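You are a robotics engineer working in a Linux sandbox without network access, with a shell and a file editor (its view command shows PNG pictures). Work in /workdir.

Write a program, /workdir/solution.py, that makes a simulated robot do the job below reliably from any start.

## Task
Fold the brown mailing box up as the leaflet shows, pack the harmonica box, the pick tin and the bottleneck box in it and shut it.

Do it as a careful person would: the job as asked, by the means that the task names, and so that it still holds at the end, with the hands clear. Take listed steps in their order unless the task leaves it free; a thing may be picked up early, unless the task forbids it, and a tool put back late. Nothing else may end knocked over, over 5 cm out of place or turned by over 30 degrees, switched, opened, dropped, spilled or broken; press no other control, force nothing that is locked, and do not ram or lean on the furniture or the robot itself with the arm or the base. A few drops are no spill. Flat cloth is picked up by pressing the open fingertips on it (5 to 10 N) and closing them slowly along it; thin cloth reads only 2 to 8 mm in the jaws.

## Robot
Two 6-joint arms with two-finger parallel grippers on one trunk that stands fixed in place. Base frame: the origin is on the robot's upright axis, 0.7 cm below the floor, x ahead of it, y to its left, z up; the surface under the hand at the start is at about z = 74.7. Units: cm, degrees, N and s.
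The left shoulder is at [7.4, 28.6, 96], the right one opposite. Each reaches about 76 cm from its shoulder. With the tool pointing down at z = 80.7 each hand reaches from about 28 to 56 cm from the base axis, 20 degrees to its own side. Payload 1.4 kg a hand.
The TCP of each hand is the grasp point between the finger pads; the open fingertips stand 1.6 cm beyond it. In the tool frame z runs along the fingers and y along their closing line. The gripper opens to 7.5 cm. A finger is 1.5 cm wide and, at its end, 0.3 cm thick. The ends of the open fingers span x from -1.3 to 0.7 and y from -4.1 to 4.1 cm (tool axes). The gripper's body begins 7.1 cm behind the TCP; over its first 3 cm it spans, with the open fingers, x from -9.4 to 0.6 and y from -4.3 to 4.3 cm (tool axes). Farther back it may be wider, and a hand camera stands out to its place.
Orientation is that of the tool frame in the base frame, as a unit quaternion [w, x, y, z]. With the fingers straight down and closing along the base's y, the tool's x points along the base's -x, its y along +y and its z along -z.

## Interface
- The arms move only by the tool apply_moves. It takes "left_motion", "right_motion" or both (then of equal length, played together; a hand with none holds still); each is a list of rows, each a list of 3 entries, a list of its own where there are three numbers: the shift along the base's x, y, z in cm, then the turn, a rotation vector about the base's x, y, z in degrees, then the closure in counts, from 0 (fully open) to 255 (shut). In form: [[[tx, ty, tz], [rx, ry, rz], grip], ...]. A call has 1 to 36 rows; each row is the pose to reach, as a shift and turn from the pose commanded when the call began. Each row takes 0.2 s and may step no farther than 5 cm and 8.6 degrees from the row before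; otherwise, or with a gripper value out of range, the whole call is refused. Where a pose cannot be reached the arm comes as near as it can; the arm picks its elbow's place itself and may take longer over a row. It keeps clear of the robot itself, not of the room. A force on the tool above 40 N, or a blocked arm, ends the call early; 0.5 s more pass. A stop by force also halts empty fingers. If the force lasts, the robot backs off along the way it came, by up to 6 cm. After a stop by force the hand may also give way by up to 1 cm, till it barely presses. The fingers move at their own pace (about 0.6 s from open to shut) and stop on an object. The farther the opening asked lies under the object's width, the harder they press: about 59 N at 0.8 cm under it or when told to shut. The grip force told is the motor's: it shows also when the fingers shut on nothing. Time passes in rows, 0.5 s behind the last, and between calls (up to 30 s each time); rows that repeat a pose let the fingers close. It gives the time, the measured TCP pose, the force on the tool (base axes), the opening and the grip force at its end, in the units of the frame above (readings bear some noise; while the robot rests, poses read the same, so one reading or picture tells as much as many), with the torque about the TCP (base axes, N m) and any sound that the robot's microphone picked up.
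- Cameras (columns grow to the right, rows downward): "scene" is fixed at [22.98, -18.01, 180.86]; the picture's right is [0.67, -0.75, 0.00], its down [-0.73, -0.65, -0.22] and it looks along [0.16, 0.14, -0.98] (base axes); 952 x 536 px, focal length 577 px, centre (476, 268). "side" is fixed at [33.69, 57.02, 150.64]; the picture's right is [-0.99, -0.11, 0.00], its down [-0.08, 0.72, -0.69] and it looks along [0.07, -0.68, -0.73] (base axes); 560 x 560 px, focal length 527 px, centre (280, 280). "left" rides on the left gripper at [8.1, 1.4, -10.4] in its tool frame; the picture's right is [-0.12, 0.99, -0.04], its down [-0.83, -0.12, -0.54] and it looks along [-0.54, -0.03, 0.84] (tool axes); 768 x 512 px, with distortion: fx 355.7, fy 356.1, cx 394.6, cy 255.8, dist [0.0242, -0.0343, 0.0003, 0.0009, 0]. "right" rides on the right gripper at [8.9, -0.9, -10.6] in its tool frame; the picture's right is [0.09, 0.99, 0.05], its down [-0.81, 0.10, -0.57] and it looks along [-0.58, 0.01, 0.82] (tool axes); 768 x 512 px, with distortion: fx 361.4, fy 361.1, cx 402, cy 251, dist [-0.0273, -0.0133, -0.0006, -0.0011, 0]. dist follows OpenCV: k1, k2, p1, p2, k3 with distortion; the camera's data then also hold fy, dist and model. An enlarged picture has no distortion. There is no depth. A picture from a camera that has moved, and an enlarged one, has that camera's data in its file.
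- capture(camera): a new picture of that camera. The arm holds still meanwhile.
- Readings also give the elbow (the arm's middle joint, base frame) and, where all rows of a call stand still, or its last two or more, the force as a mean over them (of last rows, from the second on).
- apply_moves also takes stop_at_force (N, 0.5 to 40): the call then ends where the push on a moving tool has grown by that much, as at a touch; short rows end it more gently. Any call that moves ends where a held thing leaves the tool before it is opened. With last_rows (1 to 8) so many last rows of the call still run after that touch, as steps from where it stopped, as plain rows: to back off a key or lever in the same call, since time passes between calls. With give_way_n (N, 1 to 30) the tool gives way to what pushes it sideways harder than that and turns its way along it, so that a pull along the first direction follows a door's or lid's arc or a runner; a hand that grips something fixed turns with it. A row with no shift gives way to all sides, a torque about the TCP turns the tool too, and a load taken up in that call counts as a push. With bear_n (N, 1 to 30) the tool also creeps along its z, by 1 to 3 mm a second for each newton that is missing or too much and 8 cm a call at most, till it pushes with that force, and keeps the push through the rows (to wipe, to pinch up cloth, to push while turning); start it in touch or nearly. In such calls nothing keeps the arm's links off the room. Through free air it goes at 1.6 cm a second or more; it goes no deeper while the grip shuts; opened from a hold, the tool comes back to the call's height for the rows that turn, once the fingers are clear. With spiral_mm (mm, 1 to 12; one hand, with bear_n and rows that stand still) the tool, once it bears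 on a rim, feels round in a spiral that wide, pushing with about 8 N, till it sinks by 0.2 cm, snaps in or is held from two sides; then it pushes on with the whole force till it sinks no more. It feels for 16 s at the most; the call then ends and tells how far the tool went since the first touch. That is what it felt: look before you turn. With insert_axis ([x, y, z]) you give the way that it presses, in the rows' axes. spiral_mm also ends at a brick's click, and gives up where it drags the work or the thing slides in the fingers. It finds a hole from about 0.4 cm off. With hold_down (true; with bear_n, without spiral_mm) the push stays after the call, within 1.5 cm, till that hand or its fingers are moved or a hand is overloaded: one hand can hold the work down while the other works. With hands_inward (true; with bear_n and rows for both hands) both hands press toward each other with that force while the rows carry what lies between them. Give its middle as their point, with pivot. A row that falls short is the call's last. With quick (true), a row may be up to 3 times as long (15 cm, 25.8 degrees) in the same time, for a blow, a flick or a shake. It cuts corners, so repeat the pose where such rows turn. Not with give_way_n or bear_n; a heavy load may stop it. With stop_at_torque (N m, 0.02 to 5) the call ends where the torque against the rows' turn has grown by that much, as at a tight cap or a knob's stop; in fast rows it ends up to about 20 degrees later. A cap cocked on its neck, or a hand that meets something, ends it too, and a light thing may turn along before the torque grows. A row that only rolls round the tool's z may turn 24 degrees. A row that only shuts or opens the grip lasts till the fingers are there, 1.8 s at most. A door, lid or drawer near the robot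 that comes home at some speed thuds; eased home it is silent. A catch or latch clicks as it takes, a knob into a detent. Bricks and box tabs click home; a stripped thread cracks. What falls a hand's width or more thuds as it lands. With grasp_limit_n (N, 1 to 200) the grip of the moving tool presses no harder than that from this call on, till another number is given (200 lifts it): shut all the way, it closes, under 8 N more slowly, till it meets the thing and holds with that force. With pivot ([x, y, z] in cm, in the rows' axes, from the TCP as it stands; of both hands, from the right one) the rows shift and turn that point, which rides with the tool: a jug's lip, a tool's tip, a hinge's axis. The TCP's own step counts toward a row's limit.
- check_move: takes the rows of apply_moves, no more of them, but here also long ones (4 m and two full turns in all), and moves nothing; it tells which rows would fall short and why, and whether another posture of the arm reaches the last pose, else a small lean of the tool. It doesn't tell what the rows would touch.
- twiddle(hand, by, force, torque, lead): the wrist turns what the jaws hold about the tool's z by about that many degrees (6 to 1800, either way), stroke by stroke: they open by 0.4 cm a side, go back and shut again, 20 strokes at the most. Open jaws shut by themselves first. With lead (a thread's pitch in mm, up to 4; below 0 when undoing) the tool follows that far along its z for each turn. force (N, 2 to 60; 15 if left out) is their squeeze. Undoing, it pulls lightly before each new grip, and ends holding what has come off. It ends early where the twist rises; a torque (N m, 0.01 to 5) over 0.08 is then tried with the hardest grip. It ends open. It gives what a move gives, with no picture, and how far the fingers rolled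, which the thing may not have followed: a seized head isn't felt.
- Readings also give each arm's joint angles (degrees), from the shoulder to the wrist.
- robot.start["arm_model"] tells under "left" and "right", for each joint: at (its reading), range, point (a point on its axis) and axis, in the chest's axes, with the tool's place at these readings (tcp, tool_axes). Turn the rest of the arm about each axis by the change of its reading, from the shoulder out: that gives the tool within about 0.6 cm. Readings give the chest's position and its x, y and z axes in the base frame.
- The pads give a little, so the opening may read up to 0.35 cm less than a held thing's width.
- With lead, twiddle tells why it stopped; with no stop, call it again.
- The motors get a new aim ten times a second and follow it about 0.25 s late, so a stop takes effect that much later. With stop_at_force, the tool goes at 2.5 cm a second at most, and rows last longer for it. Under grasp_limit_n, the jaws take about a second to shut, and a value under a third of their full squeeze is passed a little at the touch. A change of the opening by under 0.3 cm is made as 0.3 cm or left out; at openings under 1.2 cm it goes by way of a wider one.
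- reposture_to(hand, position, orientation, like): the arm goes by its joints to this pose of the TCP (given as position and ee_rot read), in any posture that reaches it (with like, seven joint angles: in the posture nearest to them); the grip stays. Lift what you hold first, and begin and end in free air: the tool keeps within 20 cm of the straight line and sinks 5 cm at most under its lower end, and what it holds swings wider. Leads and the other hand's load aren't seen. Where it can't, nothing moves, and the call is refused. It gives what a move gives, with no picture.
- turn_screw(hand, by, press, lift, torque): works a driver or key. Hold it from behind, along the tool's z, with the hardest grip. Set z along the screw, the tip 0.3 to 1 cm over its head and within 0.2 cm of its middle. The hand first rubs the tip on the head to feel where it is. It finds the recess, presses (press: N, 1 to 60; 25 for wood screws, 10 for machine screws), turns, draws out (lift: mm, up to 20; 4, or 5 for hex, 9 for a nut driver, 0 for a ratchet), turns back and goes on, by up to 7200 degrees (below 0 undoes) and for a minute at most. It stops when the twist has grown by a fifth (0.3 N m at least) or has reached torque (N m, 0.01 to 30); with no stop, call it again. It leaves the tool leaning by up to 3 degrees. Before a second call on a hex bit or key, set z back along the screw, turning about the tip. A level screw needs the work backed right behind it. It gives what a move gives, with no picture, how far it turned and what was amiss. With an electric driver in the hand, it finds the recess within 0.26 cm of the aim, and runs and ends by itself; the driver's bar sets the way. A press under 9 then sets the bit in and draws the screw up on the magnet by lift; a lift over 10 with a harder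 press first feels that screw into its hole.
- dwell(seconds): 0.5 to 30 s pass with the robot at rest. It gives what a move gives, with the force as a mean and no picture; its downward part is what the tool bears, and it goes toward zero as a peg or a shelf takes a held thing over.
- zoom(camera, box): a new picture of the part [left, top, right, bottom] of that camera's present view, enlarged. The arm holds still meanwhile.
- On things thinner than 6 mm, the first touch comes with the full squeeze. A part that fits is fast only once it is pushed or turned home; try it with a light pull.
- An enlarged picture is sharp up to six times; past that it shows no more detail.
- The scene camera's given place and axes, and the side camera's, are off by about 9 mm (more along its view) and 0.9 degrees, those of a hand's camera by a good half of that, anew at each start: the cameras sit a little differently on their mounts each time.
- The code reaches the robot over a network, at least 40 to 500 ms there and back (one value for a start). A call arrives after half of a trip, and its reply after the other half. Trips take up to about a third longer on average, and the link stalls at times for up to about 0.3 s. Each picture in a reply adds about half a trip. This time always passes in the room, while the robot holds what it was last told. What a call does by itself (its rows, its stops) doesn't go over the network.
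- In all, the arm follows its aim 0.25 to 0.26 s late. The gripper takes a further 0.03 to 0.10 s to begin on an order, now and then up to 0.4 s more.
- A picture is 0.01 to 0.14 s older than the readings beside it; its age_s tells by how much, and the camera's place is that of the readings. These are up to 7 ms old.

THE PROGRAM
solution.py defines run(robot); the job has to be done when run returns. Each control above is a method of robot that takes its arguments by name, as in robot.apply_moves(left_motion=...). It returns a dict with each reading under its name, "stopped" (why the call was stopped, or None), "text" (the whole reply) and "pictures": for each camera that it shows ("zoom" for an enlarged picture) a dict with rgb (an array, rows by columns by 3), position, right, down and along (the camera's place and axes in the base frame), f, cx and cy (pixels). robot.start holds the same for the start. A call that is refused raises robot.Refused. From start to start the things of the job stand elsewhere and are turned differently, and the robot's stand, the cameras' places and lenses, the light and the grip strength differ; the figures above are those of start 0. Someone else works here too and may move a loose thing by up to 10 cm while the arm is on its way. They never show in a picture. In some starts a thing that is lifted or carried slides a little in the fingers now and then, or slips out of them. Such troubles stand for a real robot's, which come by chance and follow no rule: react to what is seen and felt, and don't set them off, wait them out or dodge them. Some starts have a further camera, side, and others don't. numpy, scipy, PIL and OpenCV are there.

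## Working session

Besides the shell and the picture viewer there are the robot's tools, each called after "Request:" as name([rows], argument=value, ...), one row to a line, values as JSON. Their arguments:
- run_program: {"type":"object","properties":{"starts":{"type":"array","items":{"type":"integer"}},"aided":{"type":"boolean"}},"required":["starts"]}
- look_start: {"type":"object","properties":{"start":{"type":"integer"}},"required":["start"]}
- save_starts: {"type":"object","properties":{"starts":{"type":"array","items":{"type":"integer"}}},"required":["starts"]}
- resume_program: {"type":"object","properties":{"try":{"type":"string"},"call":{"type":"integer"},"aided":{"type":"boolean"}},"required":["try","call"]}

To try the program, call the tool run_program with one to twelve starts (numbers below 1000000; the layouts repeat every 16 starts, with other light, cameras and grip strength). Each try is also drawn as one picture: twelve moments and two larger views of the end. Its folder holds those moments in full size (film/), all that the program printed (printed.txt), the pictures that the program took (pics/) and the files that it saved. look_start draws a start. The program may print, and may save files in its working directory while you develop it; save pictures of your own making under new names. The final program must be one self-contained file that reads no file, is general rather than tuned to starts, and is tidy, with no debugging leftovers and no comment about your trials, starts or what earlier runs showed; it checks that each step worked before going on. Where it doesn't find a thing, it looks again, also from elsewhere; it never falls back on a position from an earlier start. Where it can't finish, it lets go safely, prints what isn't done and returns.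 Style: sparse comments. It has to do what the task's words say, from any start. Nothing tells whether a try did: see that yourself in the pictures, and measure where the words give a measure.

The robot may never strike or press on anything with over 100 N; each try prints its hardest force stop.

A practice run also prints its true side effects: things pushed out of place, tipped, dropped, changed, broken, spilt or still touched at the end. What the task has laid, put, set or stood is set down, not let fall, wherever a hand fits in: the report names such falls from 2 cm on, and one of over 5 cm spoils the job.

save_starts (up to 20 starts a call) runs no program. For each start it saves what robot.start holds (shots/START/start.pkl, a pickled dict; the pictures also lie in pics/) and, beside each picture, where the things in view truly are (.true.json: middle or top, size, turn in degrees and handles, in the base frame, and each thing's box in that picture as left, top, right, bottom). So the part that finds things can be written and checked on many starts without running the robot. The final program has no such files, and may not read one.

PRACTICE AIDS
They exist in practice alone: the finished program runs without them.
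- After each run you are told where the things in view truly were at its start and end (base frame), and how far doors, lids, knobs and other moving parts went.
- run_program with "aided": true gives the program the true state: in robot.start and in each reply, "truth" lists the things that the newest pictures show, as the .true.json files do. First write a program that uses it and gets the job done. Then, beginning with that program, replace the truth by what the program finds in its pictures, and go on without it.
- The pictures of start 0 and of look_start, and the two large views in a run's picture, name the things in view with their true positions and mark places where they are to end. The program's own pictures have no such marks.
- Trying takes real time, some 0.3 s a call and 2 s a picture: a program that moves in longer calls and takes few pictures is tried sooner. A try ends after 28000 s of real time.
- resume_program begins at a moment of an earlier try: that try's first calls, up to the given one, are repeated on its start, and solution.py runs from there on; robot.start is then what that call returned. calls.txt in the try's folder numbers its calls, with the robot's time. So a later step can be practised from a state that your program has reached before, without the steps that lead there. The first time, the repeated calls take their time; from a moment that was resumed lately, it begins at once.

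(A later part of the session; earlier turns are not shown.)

```bash
cd /workdir && cat src/pack.py
```

```text
# ---------------------------------------------------------------- packing

SLOTS = {'harmonica box': (0, 4.2, 180), 'pick tin': (-3.9, -2.4, 30), 'bottleneck box': (3.1, -2.7, 30)}
GENTLE = 9
PLAYS = ((3.2, 0), (1.8, 0.3))
FLIP, HERE, ABOVE = turned(EX, 180), np.eye(4), shifted(z=-7.5)


def item_grips(item, along=0.2, aside=12):
    """Ways to take a thing by its width, up to a share `along` it from its middle and leaning `aside`."""
    if item.round:
        ways = list(itertools.product([0], range(0, 360, 15), (0, 15, 30, 40, 46, 51), {12 - aside, 0, aside - 12}))
    else:
        ways = list(itertools.product(V(-along, 0, along) * item.size[0], (0, 180), range(-20, 51, 10), steps(-aside, aside, 12)))
    return (np.array([lying(x, 0, cosd(tilt) - 1.4 - abs(tilt) / 150 - abs(side) / 200, yaw)
                      @ shifted(-sind(tilt)) @ lean(side) @ turned(-EY, tilt)
                      for x, yaw, tilt, side in ways]),
            np.array([abs(x) / 12 + abs(tilt) / 200 + abs(side) / 70 for x, _, tilt, side in ways]))


def hooks(way, best, cost):
    """Ways to slant shut fingers over a thing's rim, their straight edge leading the `way`, their tips away from the `best` one."""
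    ways = list(itertools.product(range(0, 360, 10), (45, 51, 57), (-100, 100)))
    poses = np.array([turned(EZ, yaw) @ turned(-EY, tilt) @ turned(EZ, roll) @ shifted(z=1.7) for yaw, tilt, roll in ways])
    return poses, cost + V(*ways)[:, 1] / 150 + poses[:, :3, 2] @ best / 4 - poses[:, :3, 0] @ way / 3


def slot(item, arrangement):
    """The poses on the box's floor that a thing may have when the three are turned and mirrored so."""
    (x, y, step), (turn, mirror) = SLOTS[item.name], arrangement
    return [turned(EZ, turn) @ lying(mirror * x, y, 2 * HALF_CARD, yaw) for yaw in range(0, 360, step)]


class Packer(Folder):
    arrangements = list(itertools.product((0, 90, 180, 270), (1, -1)))

    def in_box(self, item):
        return inv(self.box.T) @ item.T

    def unpacked(self):
        return [item for item in self.items if item.name not in self.contents]

    def slots(self, item):
        """The places for a thing in the arrangement begun with, or if they are taken, the roomiest of all in the box."""
        def clearance(T):
            P = moved(T, np.concatenate([item.corners * share for share in (1, 0.6, 0.2)]))
            return min([7.8 - np.abs(P[:, :2]).max()] + [prism.beside(moved(box, P)).min() for prism in taken])
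        box, taken = self.box.T, [other.prism for other in self.items if other.name in self.contents]
        free = [T for each in self.arrangements for T in slot(item, each) if clearance(T) > 0.2]
        anywhere = [lying(x, y, 2 * HALF_CARD, yaw) for x, y, yaw in block(range(-5, 6), range(-5, 6), range(0, 360, 45)) if not free]
        return free or [T for T in sorted(anywhere, key=clearance)[-24:] if clearance(T) > 0]

    def plans(self, item, box, least=FAIR):
        """The ways to take a thing while the box lies so, each with a stroke that sets it down in that same grip."""
        def stroke(T, opening, back_off, which):
            stages = [Stage(ABOVE, opening), Stage(HERE, opening)]
            return Stroke(T @ FLIP, stages, (ways[which], costs[which]), [item.name, 'board', 'floor'], back_off)
        (ways, costs), width = item_grips(item), item.size[1]
        for arm, (play, extra) in itertools.product(self.arms, PLAYS):
            take = stroke(inv(box.T) @ item.T, min(width + play, FULL_OPENING), 3, ...)
            take_scores = self.scores(arm, take, box)
            good = take_scores >= least
            for T in self.slots(item) if good.any() else []:
                put = stroke(T, width + 1.2, 0, good)
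                scores = np.minimum(self.scores(arm, put, box), take_scores[good])
                i = np.argmax(scores - put.costs - (scores < least))
                if scores[i] >= least:
                    yield Option(scores[i], put.costs[i] + extra, take, arm, put.grips[i], None), put

    def place_for_packing(self):
        """Where the box should lie so that most of the things can be put in, or None if no place will do."""
        places, best, most = self.places(), None, 0
        for rank, box in enumerate(places[:30:3] + places[30::20][:60]):
            count = sum(any(self.plans(item, box)) for item in self.unpacked())
            if count > most:
                best, most = box, count
            if best and most + rank / 20 >= len(self.unpacked()):
                break
        return best

    def approach(self, item, option):
        """Brings the hand over a thing and looks whether it still lies there."""
        work, was = Work(self, option.stroke, option.arm, option.grip), item.T
        work.arrive()
        self.park(self.other(work.arm))
        if not self.spot(item, item.place, [work.arm.name, 'scene']):
            self.find(item)
            work.arrive()
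        turn = 0 if item.round else wrap(between(was, item.T)[2], 180)
        if norm((item.T - was)[:3, 3]) > 2 or abs(turn) > 12:
            raise Mishap('the %s has moved' % item.name)
        item.lay(pose(item.place, rot(EZ, turn) @ was[:3, :3]))
        work.stroke.base = self.in_box(item) @ FLIP
        close = shifted(z=-3.5) @ work.stroke.stages[1].T
        work.go(close)
        self.home_in(work.arm, work.at(close))
        return work

    def pack(self, item, option, put):
        work = self.approach(item, option)
        work.go(HERE, step=1)
        work.go(None, 0, grasp_limit_n=GENTLE, rest=5)
        try:
            work.go(ABOVE, step=1.5)
            self.deliver(item, Work(self, put, work.arm, work.grip))
        except Mishap:
            self.deliver(item, work)
            raise
        self.arrangements = [each for each in self.arrangements if norm((slot(item, each)[0] - put.base)[:3, 3]) < 0.7]
        self.review(work.arm, 0.3)
        self.find(item, work.arm)
        if np.abs(moved(self.in_box(item), item.corners)[:, :2]).max() < 7.9:
            self.contents[item.name] = self.in_box(item)

    def deliver(self, item, work):
        """Sets a thing down at the end of a stroke, if the hand still has it."""
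        arm, load, item.prism = work.arm, moved(inv(work.grip) @ FLIP, item.corners), None
        if arm.opening > 1.5:
            self.travel(arm, work.at(ABOVE), 0, (load, np.zeros(len(load))))
            with contextlib.suppress(Mishap):
                self.review(arm, 0.2)
        if arm.opening > 1.5:
            work.go(ABOVE)
            self.home_in(arm, work.at(ABOVE))
            work.move([(shifted(z=-1),), (HERE, None, work.push(0, -3))], step=1, rest=2)
            self.go(arm, None, arm.opening + 1.3, NO_PUSH, rest=2)
            self.go(arm, work.at(ABOVE), step=1.5)
            item.lay(work.base @ FLIP)

    def drawings(self, item, arm, hooked):
        """Strokes that draw a thing toward the arm, or away from the box's wall: in the jaws, or hooked by the fingertips."""
        def stroke(start, shift, ways, opening=0, turn=0):
            stages = [Stage(pose(start) @ T, min(opening, FULL_OPENING)) for T in (shifted(z=-6), HERE, lying(*shift, turn))]
            return Stroke(self.in_box(item) @ FLIP, stages, ways, [item.name, 'board'] + NAMES * inside, 3, only=arm)
        (length, width, height), inside = item.size, bool(PANELS['floor'].beside(self.in_box(item)[:3, 3]) < 0)
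        best = unit(((self.box.at(0, 0, 0) if inside else V(6, 30 * arm.side, 0)) - item.place) * [1, 1, 0]) @ (item.T @ FLIP)[:3, :3]
        poses, costs = item_grips(item, 0.36, 24)
        if inside:
            yield stroke(0 * EZ, 2.5 * best, (poses, costs + 1.5 * poses[:, :3, 2] @ best), width + 1.2)
        elif not hooked:
            lengthwise = np.clip(wrap(atand(best[1], best[0]), 180), -40, 40) * (not item.round)
            for (play, extra), turn in itertools.product(PLAYS, {0, lengthwise / 2, lengthwise}):
                yield stroke(0 * EZ, 4.5 * best, (poses, costs + extra - abs(turn) / 100), width + play, turn)
        for swerve in (0, 55, -55) * hooked:
            way = rot(EZ, swerve) @ best
            if item.round:
                yield stroke(-way * (width / 2 + 1.3) - height * EZ, 6 * rot(EZ, 0.7 * swerve) @ best, hooks(way, best, abs(swerve) / 80))
            elif abs(way[1]) > 0.5:
                yield stroke(V(length / 4, -width / 2, 0) * np.sign(way) - 1.5 * way - height * EZ, 7 * way,
                             hooks(way, best, abs(swerve) / 80))

    def draw(self, items):
        """Shifts one of these things, none of which can be packed from where it lies."""
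        options = []
        for hooked in (False, True):
            options += [(self.choose(self.drawings(item, arm, hooked), self.box), item) for item in items for arm in self.arms]
            option, item = max(options, key=lambda pair: (min(pair[0].score, FAIR), -pair[0].cost))
            if option.score > FAIR / 2:
                break
        if option.arm is None:
            raise Trouble('no hand reaches the %s' % item.name)
        work = self.approach(item, option)
        _, start, end = work.stroke.stages
        work.go(start.T, step=0.8)
        work.go(None, 0, grasp_limit_n=GENTLE, rest=5)
        work.go(end.T, step=0.7, rest=2)
        work.move([(None, start.opening), (shifted(z=-8) @ end.T,)], step=1.5)
        item.lay(work.base @ end.T @ inv(start.T) @ FLIP)
        self.find(item, work.arm)

    def pack_next(self):
        for item in self.items:
            if item.name in self.contents:
                item.lay(self.box.T @ self.contents[item.name])
            elif not item.prism:
                self.find(item)
        for item in self.unpacked():
            plans = list(self.plans(item, self.box, FAIR / 2))
            if plans:
                return self.pack(item, *max(plans, key=lambda plan: plan[0].score - plan[0].cost))
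        place = self.place_for_packing()
        if place and place.way:
            self.carry(place.way)
        else:
            self.draw(self.unpacked())


# ---------------------------------------------------------------- the job

class Job(Packer):
    def until(self, done, act, tries=3):
        for _ in range(tries):
            if done():
                break
            try:
                act()
            except Mishap:
                self.recover()
        return done()

    def bend(self, name, wanted, least, act, tries=3):
        """Works on a crease till it stays at the wanted angle, or at the least that will do."""
        if not self.until(lambda: self.box[name] >= wanted, act, tries) and self.box[name] < least:
            raise Trouble('the %s stays at %d degrees' % (name, self.box[name]))

    def let_go(self, arm):
        """Sets down the box if the hand holds it, and takes the hand off whatever it may touch."""
        work, arm.holding = arm.holding, None
        if work:
            self.park(self.other(arm))
            with contextlib.suppress(Mishap):
                if not arm.empty:
                    self.rock(work, 'back', self.box['tip'], 0)
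            self.belief.loosen(['back'], abs(self.box['tip']) / 3)
            self.belief.expect('tip', 0, 0.01)
        self.go(arm, None, None, NO_PUSH)
        if work or arm.opening > arm.wanted_opening + 0.12:
            self.go(arm, None, min(arm.opening + 2.5, FULL_OPENING), rest=2)
        if arm.tip[2] < self.box['z'] + 10:
            self.go(arm, arm.aim @ shifted(z=-6), step=1.5)

    def clear_hands(self):
        for arm in sorted(self.arms, key=lambda arm: bool(arm.holding)):
            self.let_go(arm)
        for arm in self.arms:
            self.park(arm)

    def recover(self):
        self.clear_hands()
        self.belief.loosen(PLACE, 2)
        self.belief.loosen(NAMES[1:], 3)
        outcomes = [(odds or -5, angles) for odds, angles in self.outcomes]
        for again, cameras in enumerate(self.vantages([self.box.at(0, 0, 8)])):
            if again and self.look(cameras, outcomes, 30 if again > 1 else 14):
                self.outcomes = UNCHANGED
                return
        raise Trouble('the box is not to be seen')

    def raise_flap(self, name, lean_to, bend_to, wanted, least):
        def act():
            if PANELS[name].parent == 'lid' and self.box['tip'] < 35:
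                self.lay_lid(TIPPED)
            elif self.box[name] < next(enough):
                self.break_crease(name)
            elif self.box[name] < RAISED:
                self.stand_up(name, lean_to)
            else:
                self.overbend(name, bend_to)
        enough = itertools.cycle((13, 13, BROKEN))
        self.bend(name, RAISED, RAISED, act, 14)
        self.bend(name, wanted, least, act, 6)

    def handier_first(self, kind):
        return sorted((kind + '+', kind + '-'), key=lambda name: abs((self.box.T @ self.box.crease(name))[0, 3] - 41))

    def fold_sides(self):
        for name in self.handier_first('side'):
            self.raise_flap(name, 125, 152, 74, 68)

    def fold_ears(self):
        for side in '+-':
            self.bend('front ear' + side, 70, 65, lambda: self.fold_ear('front ear' + side, 132))
        for side in '+-':
            self.bend('back ear' + side, 84, 76, lambda: self.fold_ear('back ear' + side, 152))

    def fold_front(self):
        def act():
            if self.box['top'] + self.box['inner'] > 85:
                self.press_front()
            else:
                self.roll_front()
        self.bend('front', 15, 10, self.lift_front)
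        if not self.until(lambda: self.clicks, act, 5):
            raise Trouble('the tabs have not clicked')

    def fold_back(self):
        self.lid_spread = True
        self.bend('back', 12, 9, self.lift_back)
        self.bend('back', 30, 20, self.raise_back)

    def fold_wings(self):
        self.raise_flap('flap', 108, 108, 48, 42)
        for name in self.handier_first('wing'):
            self.raise_flap(name, 125, 160, 84, 72)
        self.lid_spread = False
        self.until(lambda: not self.holder, self.set_down)

    def set_down(self):
        self.lay_lid(0)
        place = self.place_for_packing()
        if place and place.way:
            self.carry(place.way)
        self.release(self.holder)

    def pack_all(self):
        for arm in self.arms:
            self.park(arm)
        for item in self.items:
            self.find(item)
        if not any(self.plans(self.items[0], self.box)):
            self.arrangements = [each for each in self.arrangements if abs(cosd(self.box['yaw'] + each[0])) > 0.7]
        if not self.until(lambda: not self.unpacked(), self.pack_next, 24):
            raise Trouble('the %s is not in the box' % self.unpacked()[0].name)
        self.items = []

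    def shut_lid(self):
        if not self.until(lambda: self.box['back'] + self.box['lid'] > 177 and self.box['flap'] > 65, self.shut, 5):
            raise Trouble('the lid stays open')


def run(robot):
    job = Job(robot)
    todo = [('find the blank', job.survey), ('fold up the sides', job.fold_sides), ('fold in the ears', job.fold_ears),
            ('roll the front wall', job.fold_front), ('fold up the back wall', job.fold_back),
            ('fold the wings and the flap', job.fold_wings), ('pack the three things', job.pack_all), ('shut the lid', job.shut_lid)]
    try:
        while todo:
            todo[0][1]()
            todo.pop(0)
    except (Trouble, robot.Refused, ValueError, IndexError, np.linalg.LinAlgError, cv2.error) as trouble:
        print('Not done: %s (%s).' % (', '.join(name for name, _ in todo), trouble))
    job.clear_hands()
```

```bash
cd /workdir && cat src/belief.py src/rig.py src/find.py
```

```text
class Fit:
    """Fits the box and the camera's shift to a view's edges; they are `mean` + `basis` @ x, with x of spread 1."""

    def __init__(self, view, mean, basis):
        rng = np.random.default_rng(0)
        self.x = np.zeros(basis.shape[1])
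        for width, starts in ((1.0, 70), (1.0, 15), (0.5, 6), (0.2, 3), (0.05, 1), (0.0, 1)):
            self.put(view, mean + basis @ self.x)
            lines = EdgeLines(view, self.box, basis, width)
            blurs = [lines.spread * b for b in (0.7, 0.5, 0.35, 0.35, 0.25, 0.18, 0.12, 0.08, 0.05, 0.05)]
            runs = [settle(lines, rng.normal(size=len(self.x)) * width * (j > 1), -self.x,
                           blurs[(0, 5, 2)[min(j, 2)]:]) for j in range(starts)]
            step, self.H, like, self.score = max(runs, key=lambda r: r[3])
            self.x = self.x + step
        self.put(view, mean + basis @ self.x)
        cut = lines.weight * (EDGE_CREASE[lines.k] == 0)
        self.support = float(cut @ like / (cut.sum() + 1e-6))
        self.good = self.support > (0.3 if self.score > 0 else SEEN) and cut @ like > 15

    def put(self, view, values):
        self.box = Box(zip(KEYS, values))
        view.place(values[len(KEYS):])


class Belief:
    """A Kalman estimate of the box, of both arms' errors and of where the cameras truly sit."""

    def __init__(self):
        mount, stand = np.r_[[0.4] * 3, [0.4] * 3], np.r_[[1.0] * 3, [0.9] * 3]
        parts = {'box': (0, np.full(len(KEYS), 0.1)), 'left arm': (ARM_ERROR, ARM_DOUBT), 'right arm': (ARM_ERROR, ARM_DOUBT),
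                 'left': (0, mount), 'right': (0, mount), 'scene': (0, stand), 'side': (0, stand)}
        ends = np.cumsum([len(doubt) for _, doubt in parts.values()])
        self.part = {name: slice(end - len(parts[name][1]), end) for name, end in zip(parts, ends)}
        self.x = np.concatenate([mean + 0 * doubt for mean, doubt in parts.values()])
        self.C = np.diag(np.concatenate([doubt for _, doubt in parts.values()]) ** 2)
        self.locked = set()

    @property
    def box(self):
        return Box(zip(KEYS, self.x))

    def expect(self, key, value, doubt):
        i = KEYS.index(key)
        self.C[i, :] = self.C[:, i] = 0
        self.x[i], self.C[i, i] = value, doubt ** 2

    def lock(self, angles):
        self.locked.update(angles)
        for name, angle in angles.items():
            self.expect(name, angle, 0.3)

    def loosen(self, keys, doubt):
        for i in map(KEYS.index, set(keys) - self.locked):
            self.C[i, i] += doubt ** 2

    def distrust(self, arm):
        part = self.part[arm.name + ' arm']
        self.C[part, part] += np.diag(ARM_DOUBT ** 2)

    def measure(self, A, values, noise):
        gain = self.C @ A.T @ np.linalg.inv(A @ self.C @ A.T + noise ** 2 * np.eye(len(A)))
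        self.x += gain @ (values - A @ self.x)
        self.C -= gain @ A @ self.C

    def prior(self, view):
        """Mean and basis of the box and the view's shift, and how the whole estimate follows them."""
        M = np.vstack([np.eye(len(self.x))[self.part['box']], view.terms])
        cov = M @ self.C @ M.T
        cov[-6:, -6:] += view.scatter
        basis = np.linalg.cholesky(cov + 1e-8 * np.eye(len(cov)))
        return M @ self.x, basis, np.linalg.solve(basis, M @ self.C).T

    def absorb(self, view):
        mean, basis, follow = self.prior(view)
        fit = Fit(view, mean, basis)
        if fit.good:
            self.x += follow @ fit.x
            self.C -= follow @ (np.eye(len(mean)) - np.linalg.inv(fit.H)) @ follow.T
        view.place((mean + basis @ fit.x * fit.good)[len(KEYS):])
        return fit

    def weigh(self, views, guesses, least=SEEN):
        """Takes in views under the guess that explains them best. A guess is its odds and {key: (value, doubt)}.

        Tells the largest share of the box's edges that one of the views bears out; up to `least` nothing is taken in.
        """
        outcomes = []
        for odds, guess in guesses:
            belief = copy.deepcopy(self)
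            for key, (value, doubt) in guess.items():
                belief.expect(key, value, doubt)
            fits = [belief.absorb(view) for view in views]
            outcomes.append((odds + sum(fit.score for fit in fits), belief, fits))
        _, best, fits = max(outcomes, key=lambda outcome: outcome[0])
        support = max(fit.support * fit.good for fit in fits)
        if support > least:
            self.x[:], self.C = best.x, best.C
        return support


# ---------------------------------------------------------------- the robot

def find_fingertip(view, tip, R, y):
    """The picture point of the fingertip's corner that is expected at `y` along the closing line, or None."""
    centre = view.project(tip + R @ V(0.55, y, 0))
    up = unit(centre - view.project(tip + R @ V(0.6, y + 0.05 * np.sign(y), -1)))
    right, k, step = V(-up[1], up[0]), view.f[0] / np.linalg.norm(tip - view.p), 0.02
    a, b = np.arange(-1.8, 1.8, step), np.arange(1.8, -3, -step)
    red = view.sample(view.rgb, centre + k * (a[None, :, None] * right + b[:, None, None] * up)).max(2)
    dark = cv2.threshold(red, 0, 1, cv2.THRESH_BINARY_INV + cv2.THRESH_OTSU)[1]
    dark = cv2.morphologyEx(dark, cv2.MORPH_OPEN, np.ones((11, 7), np.uint8))
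    count, labels, stats, _ = cv2.connectedComponentsWithStats(dark)
    if count < 2:
        return None
    i = 1 + np.argmax(stats[1:, cv2.CC_STAT_AREA])
    finger, top = labels == i, stats[i, cv2.CC_STAT_TOP]
    if not 3 < top < len(b) - 55 or finger[top + 10].sum() * step > 0.75 or finger[top + 50].sum() * step > 1.6:
        return None
    return centre + k * ((a[0] + np.flatnonzero(finger[top + 4]).mean() * step) * right + (b[top] + step / 2) * up)


class Rig:
    clicks = 0

    def __init__(self, robot):
        self.robot = robot
        self.left, self.right = self.arms = [Arm(name, robot.start) for name in ('left', 'right')]
        self.fixed = {name: View(pic) for name, pic in robot.start['pictures'].items() if name in ('scene', 'side')}
        self.belief = Belief()
        for arm in self.arms:
            arm.error = self.belief.x[self.belief.part[arm.name + ' arm']]

    @property
    def box(self):
        return self.belief.box

    @property
    def holder(self):
        return self.left.holding or self.right.holding

    def other(self, arm):
        return self.right if arm is self.left else self.left

    def call(self, control, **arguments):
        reply = getattr(self.robot, control)(**arguments)
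        self.clicks += len(re.findall('heard:.*click', reply['text']))
        if 'left_position' in reply:
            for arm in self.arms:
                arm.read(reply)
        return reply

    def move(self, arm, path, step=3.0, turn=7.0, rest=0, resumes=4, **options):
        """Takes a hand through waypoints (pose, opening, push); what is left out or None stays."""
        now, rows = (arm.aim, arm.wanted_opening, arm.push), []
        for waypoint in path:
            goal = [old if new is None else new for new, old in itertools.zip_longest(waypoint, now)]
            shift = between(now[0], goal[0])
            asked = between(*(Posture(arm.side, T).pushing(push) for T, _, push in (now, goal)))
            count = int(max(norm(shift[3:]) / step, norm(shift[:3]) / turn, norm(asked[3:]) / 4.4, norm(asked[:3]) / 8,
                            norm((goal[2] - now[2])[:3]) / (4 if now[2].any() else 2), 0.1) + 0.99)
            rows += [(nudged(now[0], shift * u), goal[1], now[2] + (goal[2] - now[2]) * u) for u in np.arange(1, count + 1) / count]
            now = goal
        rows += rows[-1:] * rest
        return all(self.play(arm, rows[i:i + 36], options, resumes) for i in range(0, len(rows), 36))

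    def play(self, arm, rows, options, resumes):
        wanted = [arm.as_read(T, push) for T, _, push in rows]
        poses = [Posture(arm.side, T).pushing(row[2]) for T, row in zip(wanted, rows)]
        motion = [[((T - arm.sent) @ V(*-TIP, 1))[:3].tolist(), rotvec((T @ inv(arm.sent))[:3, :3]).tolist(),
                   int(np.clip(round(255 * (1 - row[1] / FULL_OPENING)), 0, 255))] for T, row in zip(poses, rows)]
        reply = self.call('apply_moves', **{arm.name + '_motion': motion}, **options)
        short = re.search(r'row (\d+):.*?short by ([\d.]+) cm and ([\d.]+)', reply['text'])
        before, last = arm.sent, int(short.group(1)) - 1 if short else -1
        arm.wanted, (_, arm.wanted_opening, arm.push), arm.sent = wanted[last], rows[last], poses[last]
        if reply['stopped']:
            other = self.other(arm)
            held, push = other.aim, other.push
            for each in self.arms:
                each.wanted, each.sent, each.push, each.astray = each.reading, each.reading, NO_PUSH, True
            if not (resumes and re.search(r'left the tool|\(%s hand\)' % other.name, reply['text'])):
                return False
            row = re.search(r'stopped in row (\d+)', reply['text'])
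            return ((not push.any() or self.go(other, held, None, push))
                    and self.move(arm, rows[int(row.group(1)) - 1 if row else -1:], resumes=resumes - 1, **options))
        if short:
            back = between(poses[last], ([before] + poses)[last])
            back *= min(1, (float(short.group(2)) + float(short.group(3)) / 5) / (norm(back[3:]) + norm(back[:3]) / 5 + 0.01))
            arm.wanted, arm.sent, arm.astray = nudged(arm.wanted, back), nudged(arm.sent, back), True
        return norm(rows[last][0] - rows[-1][0]) < 0.5

    def go(self, arm, T=None, opening=None, push=None, **options):
        return self.move(arm, [(T, opening, push)], **options)

    def hold(self, seconds=8):
        self.call('dwell', seconds=seconds)

    def regain(self, arm):
        """After a stop the commanded pose is only roughly known; in free air this sets it anew."""
        if arm.astray:
            p, R = split(arm.sent @ pose(-TIP))
            try:
                self.call('reposture_to', hand=arm.name, position=p.tolist(),
                          orientation=np.roll(Rotation.from_matrix(R).as_quat(), 1).tolist())
                arm.astray = False
            except self.robot.Refused:
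                pass

    def home_in(self, arm, T, within=0.15, tries=2):
        """Makes up for the joints' friction till the hand is where it should be."""
        for _ in range(tries):
            miss = T[:3, 3] - arm.tip
            if norm(miss) > within:
                self.go(arm, pose(miss * min(1, 1.5 / norm(miss))) @ arm.aim)

    def view(self, camera, centre=None, size=None):
        """A new picture, enlarged to `size` cm around `centre` if that is given, placed by the present estimate."""
        arm = {'left': self.left, 'right': self.right}.get(camera)
        if centre is None:
            view = View(self.call('capture', camera=camera)['pictures'][camera])
        else:
            whole = self.view(camera) if arm else self.fixed[camera]
            if not arm:
                whole.place(self.belief.x[self.belief.part[camera]].copy())
            half = min(whole.f[0] * size / 2 / np.linalg.norm(centre - whole.p), whole.h / 2 - 1)
            middle = np.clip(whole.project(centre), half, V(whole.w, whole.h) - half)
            part = [int(v) for v in (*(middle - half), *(middle + half))]
            view = View(self.call('zoom', camera=camera, box=part)['pictures']['zoom'])
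        return self.placed(view, camera)

    def placed(self, view, camera):
        arm = {'left': self.left, 'right': self.right}.get(camera)
        part = self.belief.part
        view.terms = np.zeros((6, len(self.belief.x)))
        if arm:
            posture = Posture(arm.side, arm.reading)
            J = posture.joint_effects() * JOINT_SCATTER
            view.pivot, view.scatter = posture.tip, J @ J.T + np.diag(np.repeat([0.1, 0.04], 3) ** 2)
            view.terms[:, part[camera + ' arm']] = posture.error_terms(arm.push)
            view.terms[:, part[camera]] = np.kron(np.eye(2), posture.R)
        else:
            view.terms[:, part[camera]] = np.eye(6)
            view.scatter = np.diag(np.repeat([0.015, 0.03], 3) ** 2)
        view.place(view.terms @ self.belief.x)
        for each in self.arms:
            T = each.pose
            for piece in hand_pieces(each.opening, each.camera)[:6 if each is arm else None]:
                view.hide(moved(T, piece), 0.25 if each is arm else 0.6)
            for a, b, radius in Posture(each.side, T).links() if each is not arm else []:
                view.hide(np.linspace(a, b, 6), radius + 0.5)
        return view

    def sight_fingers(self, arm):
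        """Learns from the fingertips in a hand's picture how its camera sits on the hand."""
        view = self.view(arm.name, arm.tip, 10)
        view.place(np.zeros(6))
        ys = [0.0] if arm.opening < 0.3 else [s * (arm.opening / 2 + 0.12) for s in (1, -1)]
        tip, R = split(arm.reading)
        found = [find_fingertip(view, tip, R, y) for y in ys]
        if any(uv is None for uv in found):
            return False
        corners = moved(arm.reading, np.array([(0.55, y, 0) for y in ys]))
        expected = view.project(corners)
        A = np.zeros((expected.size, len(self.belief.x)))
        for j, nudge in enumerate(np.kron(np.eye(2), R).T):
            view.place(0.05 * nudge)
            A[:, self.belief.part[arm.name].start + j] = (view.project(corners) - expected).ravel() / 0.05
        self.belief.measure(A, (np.array(found) - expected).ravel(), 0.003 * view.f[0])
        return True


# ---------------------------------------------------------------- finding things

def level_grid(xs, ys, cell):
    return np.stack(np.meshgrid(np.arange(*xs, cell), np.arange(*ys, cell), 0, indexing='ij'), -1)[:, :, 0]


CELL = 0.4
GRID, PATCH = level_grid((0, 96), (-70, 70), CELL), level_grid((-10, 10), (-10, 10), 0.1)


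def from_above(view, grid):
    """The view's tones at the grid's points, and which of them it shows."""
    uv = view.project(grid)
    return view.sample(view.tones, uv), view.shows(uv)


def edge_field(tones):
    """Squared gradients as complex numbers, so that an edge's two senses agree."""
    down, across = np.gradient(tones, axis=(0, 1))
    return ((down + 1j * across) ** 2).sum(-1)


def morphed(image, how, cells):
    return cv2.morphologyEx(np.float32(image), how, cv2.getStructuringElement(cv2.MORPH_ELLIPSE, (2 * cells + 1,) * 2))


def blobs(mask, least):
    """A mask's connected parts, the largest first."""
    _, labels, stats, _ = cv2.connectedComponentsWithStats(np.uint8(mask))
    areas = stats[:, cv2.CC_STAT_AREA]
    return [labels == i for i in np.argsort(-areas) if i and areas[i] >= least]


def like_wood(tones, shows):
    """Where the picture is bright and warm, as the table and the card are."""
    return shows & (tones[..., 0] > np.percentile(tones[shows, 0], 70) - 0.7) & (tones[..., 1] + tones[..., 2] > 0.3)


def border(points, count):
    """Evenly spaced points round the convex hull of these, and the outward directions there."""
    hull = cv2.convexHull(np.float32(points[:, :2]))[:, 0]
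    hull = np.vstack([hull, hull[:1]])
    ends = np.r_[0, np.cumsum(norm(np.diff(hull, axis=0), axis=1))]
    at = np.linspace(0, ends[-1], 2 * count + 1)[1::2]
    side = np.searchsorted(ends, at) - 1
    along = unit(hull[side + 1] - hull[side])
    return hull[side] + (at - ends[side])[:, None] * along, along[:, ::-1] * [1, -1]


def search(view, z, shapes, within):
    """For each shape, given as border points and directions: how well the edges match it at best, and after which shift."""
    tones, shows = from_above(view, GRID + z * EZ)
    edges = edge_field(tones)
    edges *= shows * morphed(like_wood(tones, shows), cv2.MORPH_DILATE, 2) / (cv2.dilate(np.abs(edges), np.ones((5, 5))) + 0.025 ** 2)
    waves = np.stack(np.meshgrid(*map(np.fft.fftfreq, shows.shape), indexing='ij'), -1)
    edges = fft2(edges) * (np.exp(-40 * dot(waves, waves)) - np.exp(-300 * dot(waves, waves)))
    shifts = waves.reshape(-1, 2) * shows.shape * CELL
    for P, along in shapes:
        here, on = (view.on_level(view.project(Q), z) for Q in (P, P + 0.1 * along))
        template, way = np.zeros(shows.shape, complex), (on - here) @ [10j, -10, 0]
        np.add.at(template, tuple((np.rint((here - GRID[0, 0]) / CELL).astype(int)[:, :2] % shows.shape).T), way ** 2 / (abs(way) + 0.01))
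        match = ifft2(edges * fft2(template).conj()).real.ravel() * (norm(shifts, axis=1) < within)
        yield match.max(), shifts[match.argmax()]


class Item:
    """A thing told by its colour. `T` is at the middle of its foot, with x along it."""

    def __init__(self, name, size, colour):
        self.name, self.size, self.colour, self.round = name, V(*size), np.float32([0, *colour]), size[0] == size[1]
        ring = heading(np.arange(0, 360, 30)).T if self.round else itertools.product((-1, 1), repeat=2)
        self.corners = np.array([(x / 2, y / 2, z) for x, y in ring for z in (0, 1)]) * size
        self.coloured = np.maximum(self.corners, V(-99, -99, 0.6 * size[2] * self.round))
        self.T = self.prism = None

    @property
    def place(self):
        return self.T[:3, 3]

    def lay(self, T):
        self.T, self.prism = T, Prism(moved(T, self.corners), T[2, 3] + self.size[2])

    def match(self, view, near, grid, odds=0):
        """The best pose on the grid, after how well (1 at most) edges follow its outline and the colour falls off across them."""
        def at(image, offsets):
            return np.array([np.roll(image, -k, (0, 1)) for k in np.rint(offsets / cell).astype(int)])
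        level, cell = near[2] + 0.6 * self.size[2], norm(grid[0, 1] - grid[0, 0])
        tones, shows = from_above(view, grid * [1, 1, 0] + level * EZ)
        tones = cv2.GaussianBlur(tones, (0, 0), 0.2 / cell)
        likeness, edges = np.where(shows, tones @ self.colour, np.nan), edge_field(tones)
        edges /= np.abs(edges) + (0.09 * cell) ** 2
        best = -np.inf, None
        for yaw in [0] if self.round else np.arange(0, 180, 22.5 * cell):
            P, out = border(view.on_level(view.project(moved(lying(*near, yaw), self.coloured)), level) - near, 32)
            falls = np.tanh((at(likeness, P - 0.45 * out) - at(likeness, P + 0.45 * out)) / 0.2)
            fits = (at(edges, P) * np.complex64(out @ [1, -1j])[:, None, None] ** 2).real * (0.65 + 0.35 * falls)
            scores = cv2.GaussianBlur(np.nansum(fits, 0) / np.maximum(np.isfinite(fits).sum(0), 24), (0, 0), 0.2 / cell)
            i = np.unravel_index(np.argmax(scores + odds), scores.shape)
            best = max(best, ((scores + odds)[i], lying(*grid[i][:2], near[2], yaw)), key=lambda found: found[0])
        return best


VANTAGES = ((0.3, 0, 12), (0.3, 60, 9), (0.7, -50, 7))
UNCHANGED = ((0, {}),)


def roughly(angles, doubt=6):
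    return {name: (angle, doubt) for name, angle in angles.items()}


class Finder(Planner):
    def __init__(self, robot):
        super().__init__(robot)
        self.board = Item('board', (24.8, 14, 0.9), (-0.8, -0.8))
        self.items = [Item('harmonica box', (11, 3.45, 2.5), (-0.3, -1)), Item('pick tin', (5.25, 5.25, 2.2), (1, -0.3)),
                      Item('bottleneck box', (7.2, 3, 3), (-0.6, 1))]
        self.table, self.clutter, self.contents, self.outcomes = None, [], {}, UNCHANGED
        for key, value, doubt in (('x', 38, 20), ('y', 10, 20), ('z', 74.2, 1.2)):
            self.belief.expect(key, value, doubt)

    @property
    def things(self):
        return {**dict(enumerate(self.clutter)), **{item.name: item.prism for item in self.items + [self.board] if item.prism}}

    def survey(self):
        """Finds the blank, learns the arms' and cameras' errors from it, and maps what else is on the table."""
        for arm in self.arms:
            self.park(arm)
        overview = self.view('scene')
        self.find_blank()
        self.map_table(overview)
        for arm in (self.right, self.left):
            for vantage, opening in enumerate((FULL_OPENING, 0, 0)):
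                self.overlook(arm, self.box.at(0, 3, 0), vantage, opening)
                if vantage < 2:
                    self.sight_fingers(arm)
                if not self.look([arm.name]):
                    self.review(arm)
            self.park(arm)
        self.look(self.fixed)
        self.map_table(overview)
        for item in sorted(self.items, key=lambda item: not item.round):
            self.find(item)
        self.find_board(overview)

    def overlook(self, arm, point, vantage, opening=None):
        """Brings a hand's camera over a point, or as near as is easy."""
        slant, roll, height = VANTAGES[vantage]
        out = unit((point - V(6, 30 * arm.side, 0)) * [1, 1, 0])
        shifts = np.array(block(range(-24, 13, 2), range(-20, 21, 4), range(0, 21, 4)))
        poses = pose(point + height * EZ + shifts, np.tile(frame(slant * out - EZ, rot(EZ, roll) @ -out), (len(shifts), 1, 1)))
        hand = hand_at(arm, poses, FULL_OPENING)
        scores = np.min([2 * arm.ease(poses), room(hand, self.box) / 3, self.clear_of_things(hand) / 3], 0)
        self.travel(arm, poses[np.argmax(np.minimum(scores, 1) - norm(shifts, axis=1) / 100)], opening)

    def vantages(self, points, arm=None):
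        """Cameras to look with: as things stand, and then after bringing a free hand over each of these points."""
        yield [*self.fixed, *([arm.name] if arm else [])]
        for vantage, point in itertools.product(range(len(VANTAGES)), points):
            arm = self.left if point[1] > 0 else self.right
            with contextlib.suppress(Mishap):
                self.park(self.other(arm))
                self.overlook(arm, point, vantage)
            yield [*self.fixed, arm.name]

    def whereabouts(self, view, box, turns, within):
        """Where a wide search of a view finds the box, as changes of x, y and yaw, the best first."""
        shapes = [box.but({'yaw': box['yaw'] + turn}).edges(view.p, True)[1:3] for turn in turns]
        scores, shifts = map(np.array, zip(*search(view, box['z'], shapes, within)))
        peaks = (scores >= np.roll(scores, 1)) & (scores >= np.roll(scores, -1))
        return [V(*shifts[i], turns[i]) for i in np.argsort(-scores) if peaks[i]]

    def look(self, cameras, outcomes=UNCHANGED, within=0):
        """Updates the estimate from new pictures, if they bear out one of the outcomes here or `within` so many cm."""
        box = self.box.but({name: angle for name, (angle, _) in outcomes[0][1].items()})
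        views = [self.view(camera, *((box.at(0, 6, 2), max(60, 44 + 1.6 * within)) if camera in self.fixed else ()))
                 for camera in cameras]
        turns, count = (range(-180, 180, 3), 6) if within > 20 else (range(-36, 37, 3), 2)
        places = [(0, {})]
        for view in views[:len(cameras) - (len(cameras) > len(self.fixed))] if within else []:
            for rank, change in enumerate(self.whereabouts(view, box, turns, within)[:count]):
                if norm(change / [1, 1, 3]) < 1.5:
                    break
                places += [(-5 - rank, {key: (box[key] + by, doubt) for key, by, doubt in zip(PLACE, change, (2, 2, 3))})]
        guesses = [(odds + more, {**angles, **place}) for odds, angles in outcomes for more, place in places]
        least = 0 if self.holder else SEEN
        return self.belief.weigh(views, guesses, least) > least

    def find_blank(self):
        if not any(self.look(cameras, within=30) or cameras[-1] not in self.fixed and self.look(cameras[-1:], within=30)
                   for cameras in self.vantages([V(34, y, self.box['z'] + 12) for y in (10, -10)])):
            raise Trouble('the blank is not to be seen')

    def expect(self, angles, *others):
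        """Notes what the coming stroke should do to the creases. It may fall short, or end in one of the other ways."""
        box = self.box
        short = [(odds, roughly({name: box[name] + share * (angle - box[name]) for name, angle in angles.items()}))
                 for share, odds in ((1, 0), (0.7, -3), (0.35, -3), (0, -2))]
        self.outcomes = [(0, roughly(angles, 2))] + short + [(-3, other) for other in others]

    def review(self, arm, slid=0.7):
        """Looks what a stroke has done, and where the box lies now."""
        self.belief.loosen(['x', 'y'], slid)
        self.belief.loosen(['yaw'], 3 * slid)
        self.belief.loosen([key for key in KEYS[4:] if abs(self.box[key]) > 5], 1.5)
        if not self.look([*self.fixed, arm.name], self.outcomes, 14):
            raise Mishap('the box is not as expected')
        self.outcomes = UNCHANGED

    def map_table(self, view):
        box = self.box
        view.place(view.terms @ self.belief.x)
        tones, shows = from_above(view, GRID + box['z'] * EZ)
        wood = blobs(morphed(like_wood(tones, shows), cv2.MORPH_OPEN, 3), 0)[0]
        wood &= np.min(list(box.distances(GRID + box['z'] * EZ).values()), 0) > 1
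        self.table = Prism(GRID[wood], box['z'], 0.6)
        darker = (tones < np.median(tones[wood], 0) - V(0.35, 0.2, 0)).all(-1)
        self.clutter = [Prism(GRID[part], box['z'] + 12, 1) for part in blobs(morphed(shows & darker, cv2.MORPH_OPEN, 3), 500)
                        if np.mean(self.table.beside(GRID[part]) < 0) > 0.4]

    def find_board(self, view):
        middle = np.median([item.place for item in self.items], 0)
        self.board.lay(self.board.match(view, V(*middle[:2], self.box['z']), GRID, -norm((GRID - middle)[..., :2], axis=-1) / 40)[1])

    def odds(self):
        """Nought on the grid where a thing can lie, and far less elsewhere."""
        return -9.0 * np.any([GRID[..., 0] < 18] + [prism.beside(GRID) < 1 for prism in self.clutter], 0)

    def ground(self, point):
        """The point of the box's floor, the board or the table at that place."""
        box = self.box
        inside = PANELS['floor'].beside(inv(box.T) @ V(*point, 1)) < 0
        on_board = not self.board.prism or self.board.prism.beside(point) < 0
        return V(*point[:2], box['z'] + (2 * HALF_CARD if inside else self.board.size[2] * on_board))

    def spot(self, item, near, cameras):
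        """Looks for a thing, most of all near that place, and tells whether it was seen."""
        found = []
        for camera in cameras:
            view = self.view(camera, *((near, 70) if camera in self.fixed else ()))
            for name, F in self.box.frames().items():
                if np.prod(moved(inv(F), np.array([view.p, near + EZ]))[:, 2]) < 0:
                    view.hide(moved(F, PANELS[name].outline @ np.eye(2, 3)), 0.3)
            away = norm((GRID - near)[..., :2], axis=-1)
            place = self.ground(item.match(view, self.ground(near), GRID, self.odds() - away / 100)[1][:3, 3])
            score, T = item.match(view, place, PATCH + place)
            score -= norm(place - near) / 200
            slant = (place - view.p)[:2] / (view.p - place - item.size)[2]
            sureness = inv(np.outer(slant, slant) + np.eye(2) * (1 if camera in self.fixed else 0.15))
            found += [(score + 0.2 * (camera not in self.fixed), T, sureness)] if score > 0.54 else []
        if found:
            best = max(found, key=lambda sighting: sighting[0])[1]
            weights, shifts = zip(*[(W, W @ (T - best)[:2, 3]) for _, T, W in found if norm((T - best)[:3, 3]) < 3])
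            item.lay(shifted(*inv(sum(weights)) @ sum(shifts)) @ best)
        return bool(found)

    def find(self, item, arm=None):
        near = next((other.place for other in [item] + self.items if other.T is not None), V(58, -10, self.box['z']))
        if not any(self.spot(item, near, cameras) for cameras in self.vantages([near, self.box.at(0, 0, 3)], arm)):
            raise Trouble('the %s is not to be seen' % item.name)
```

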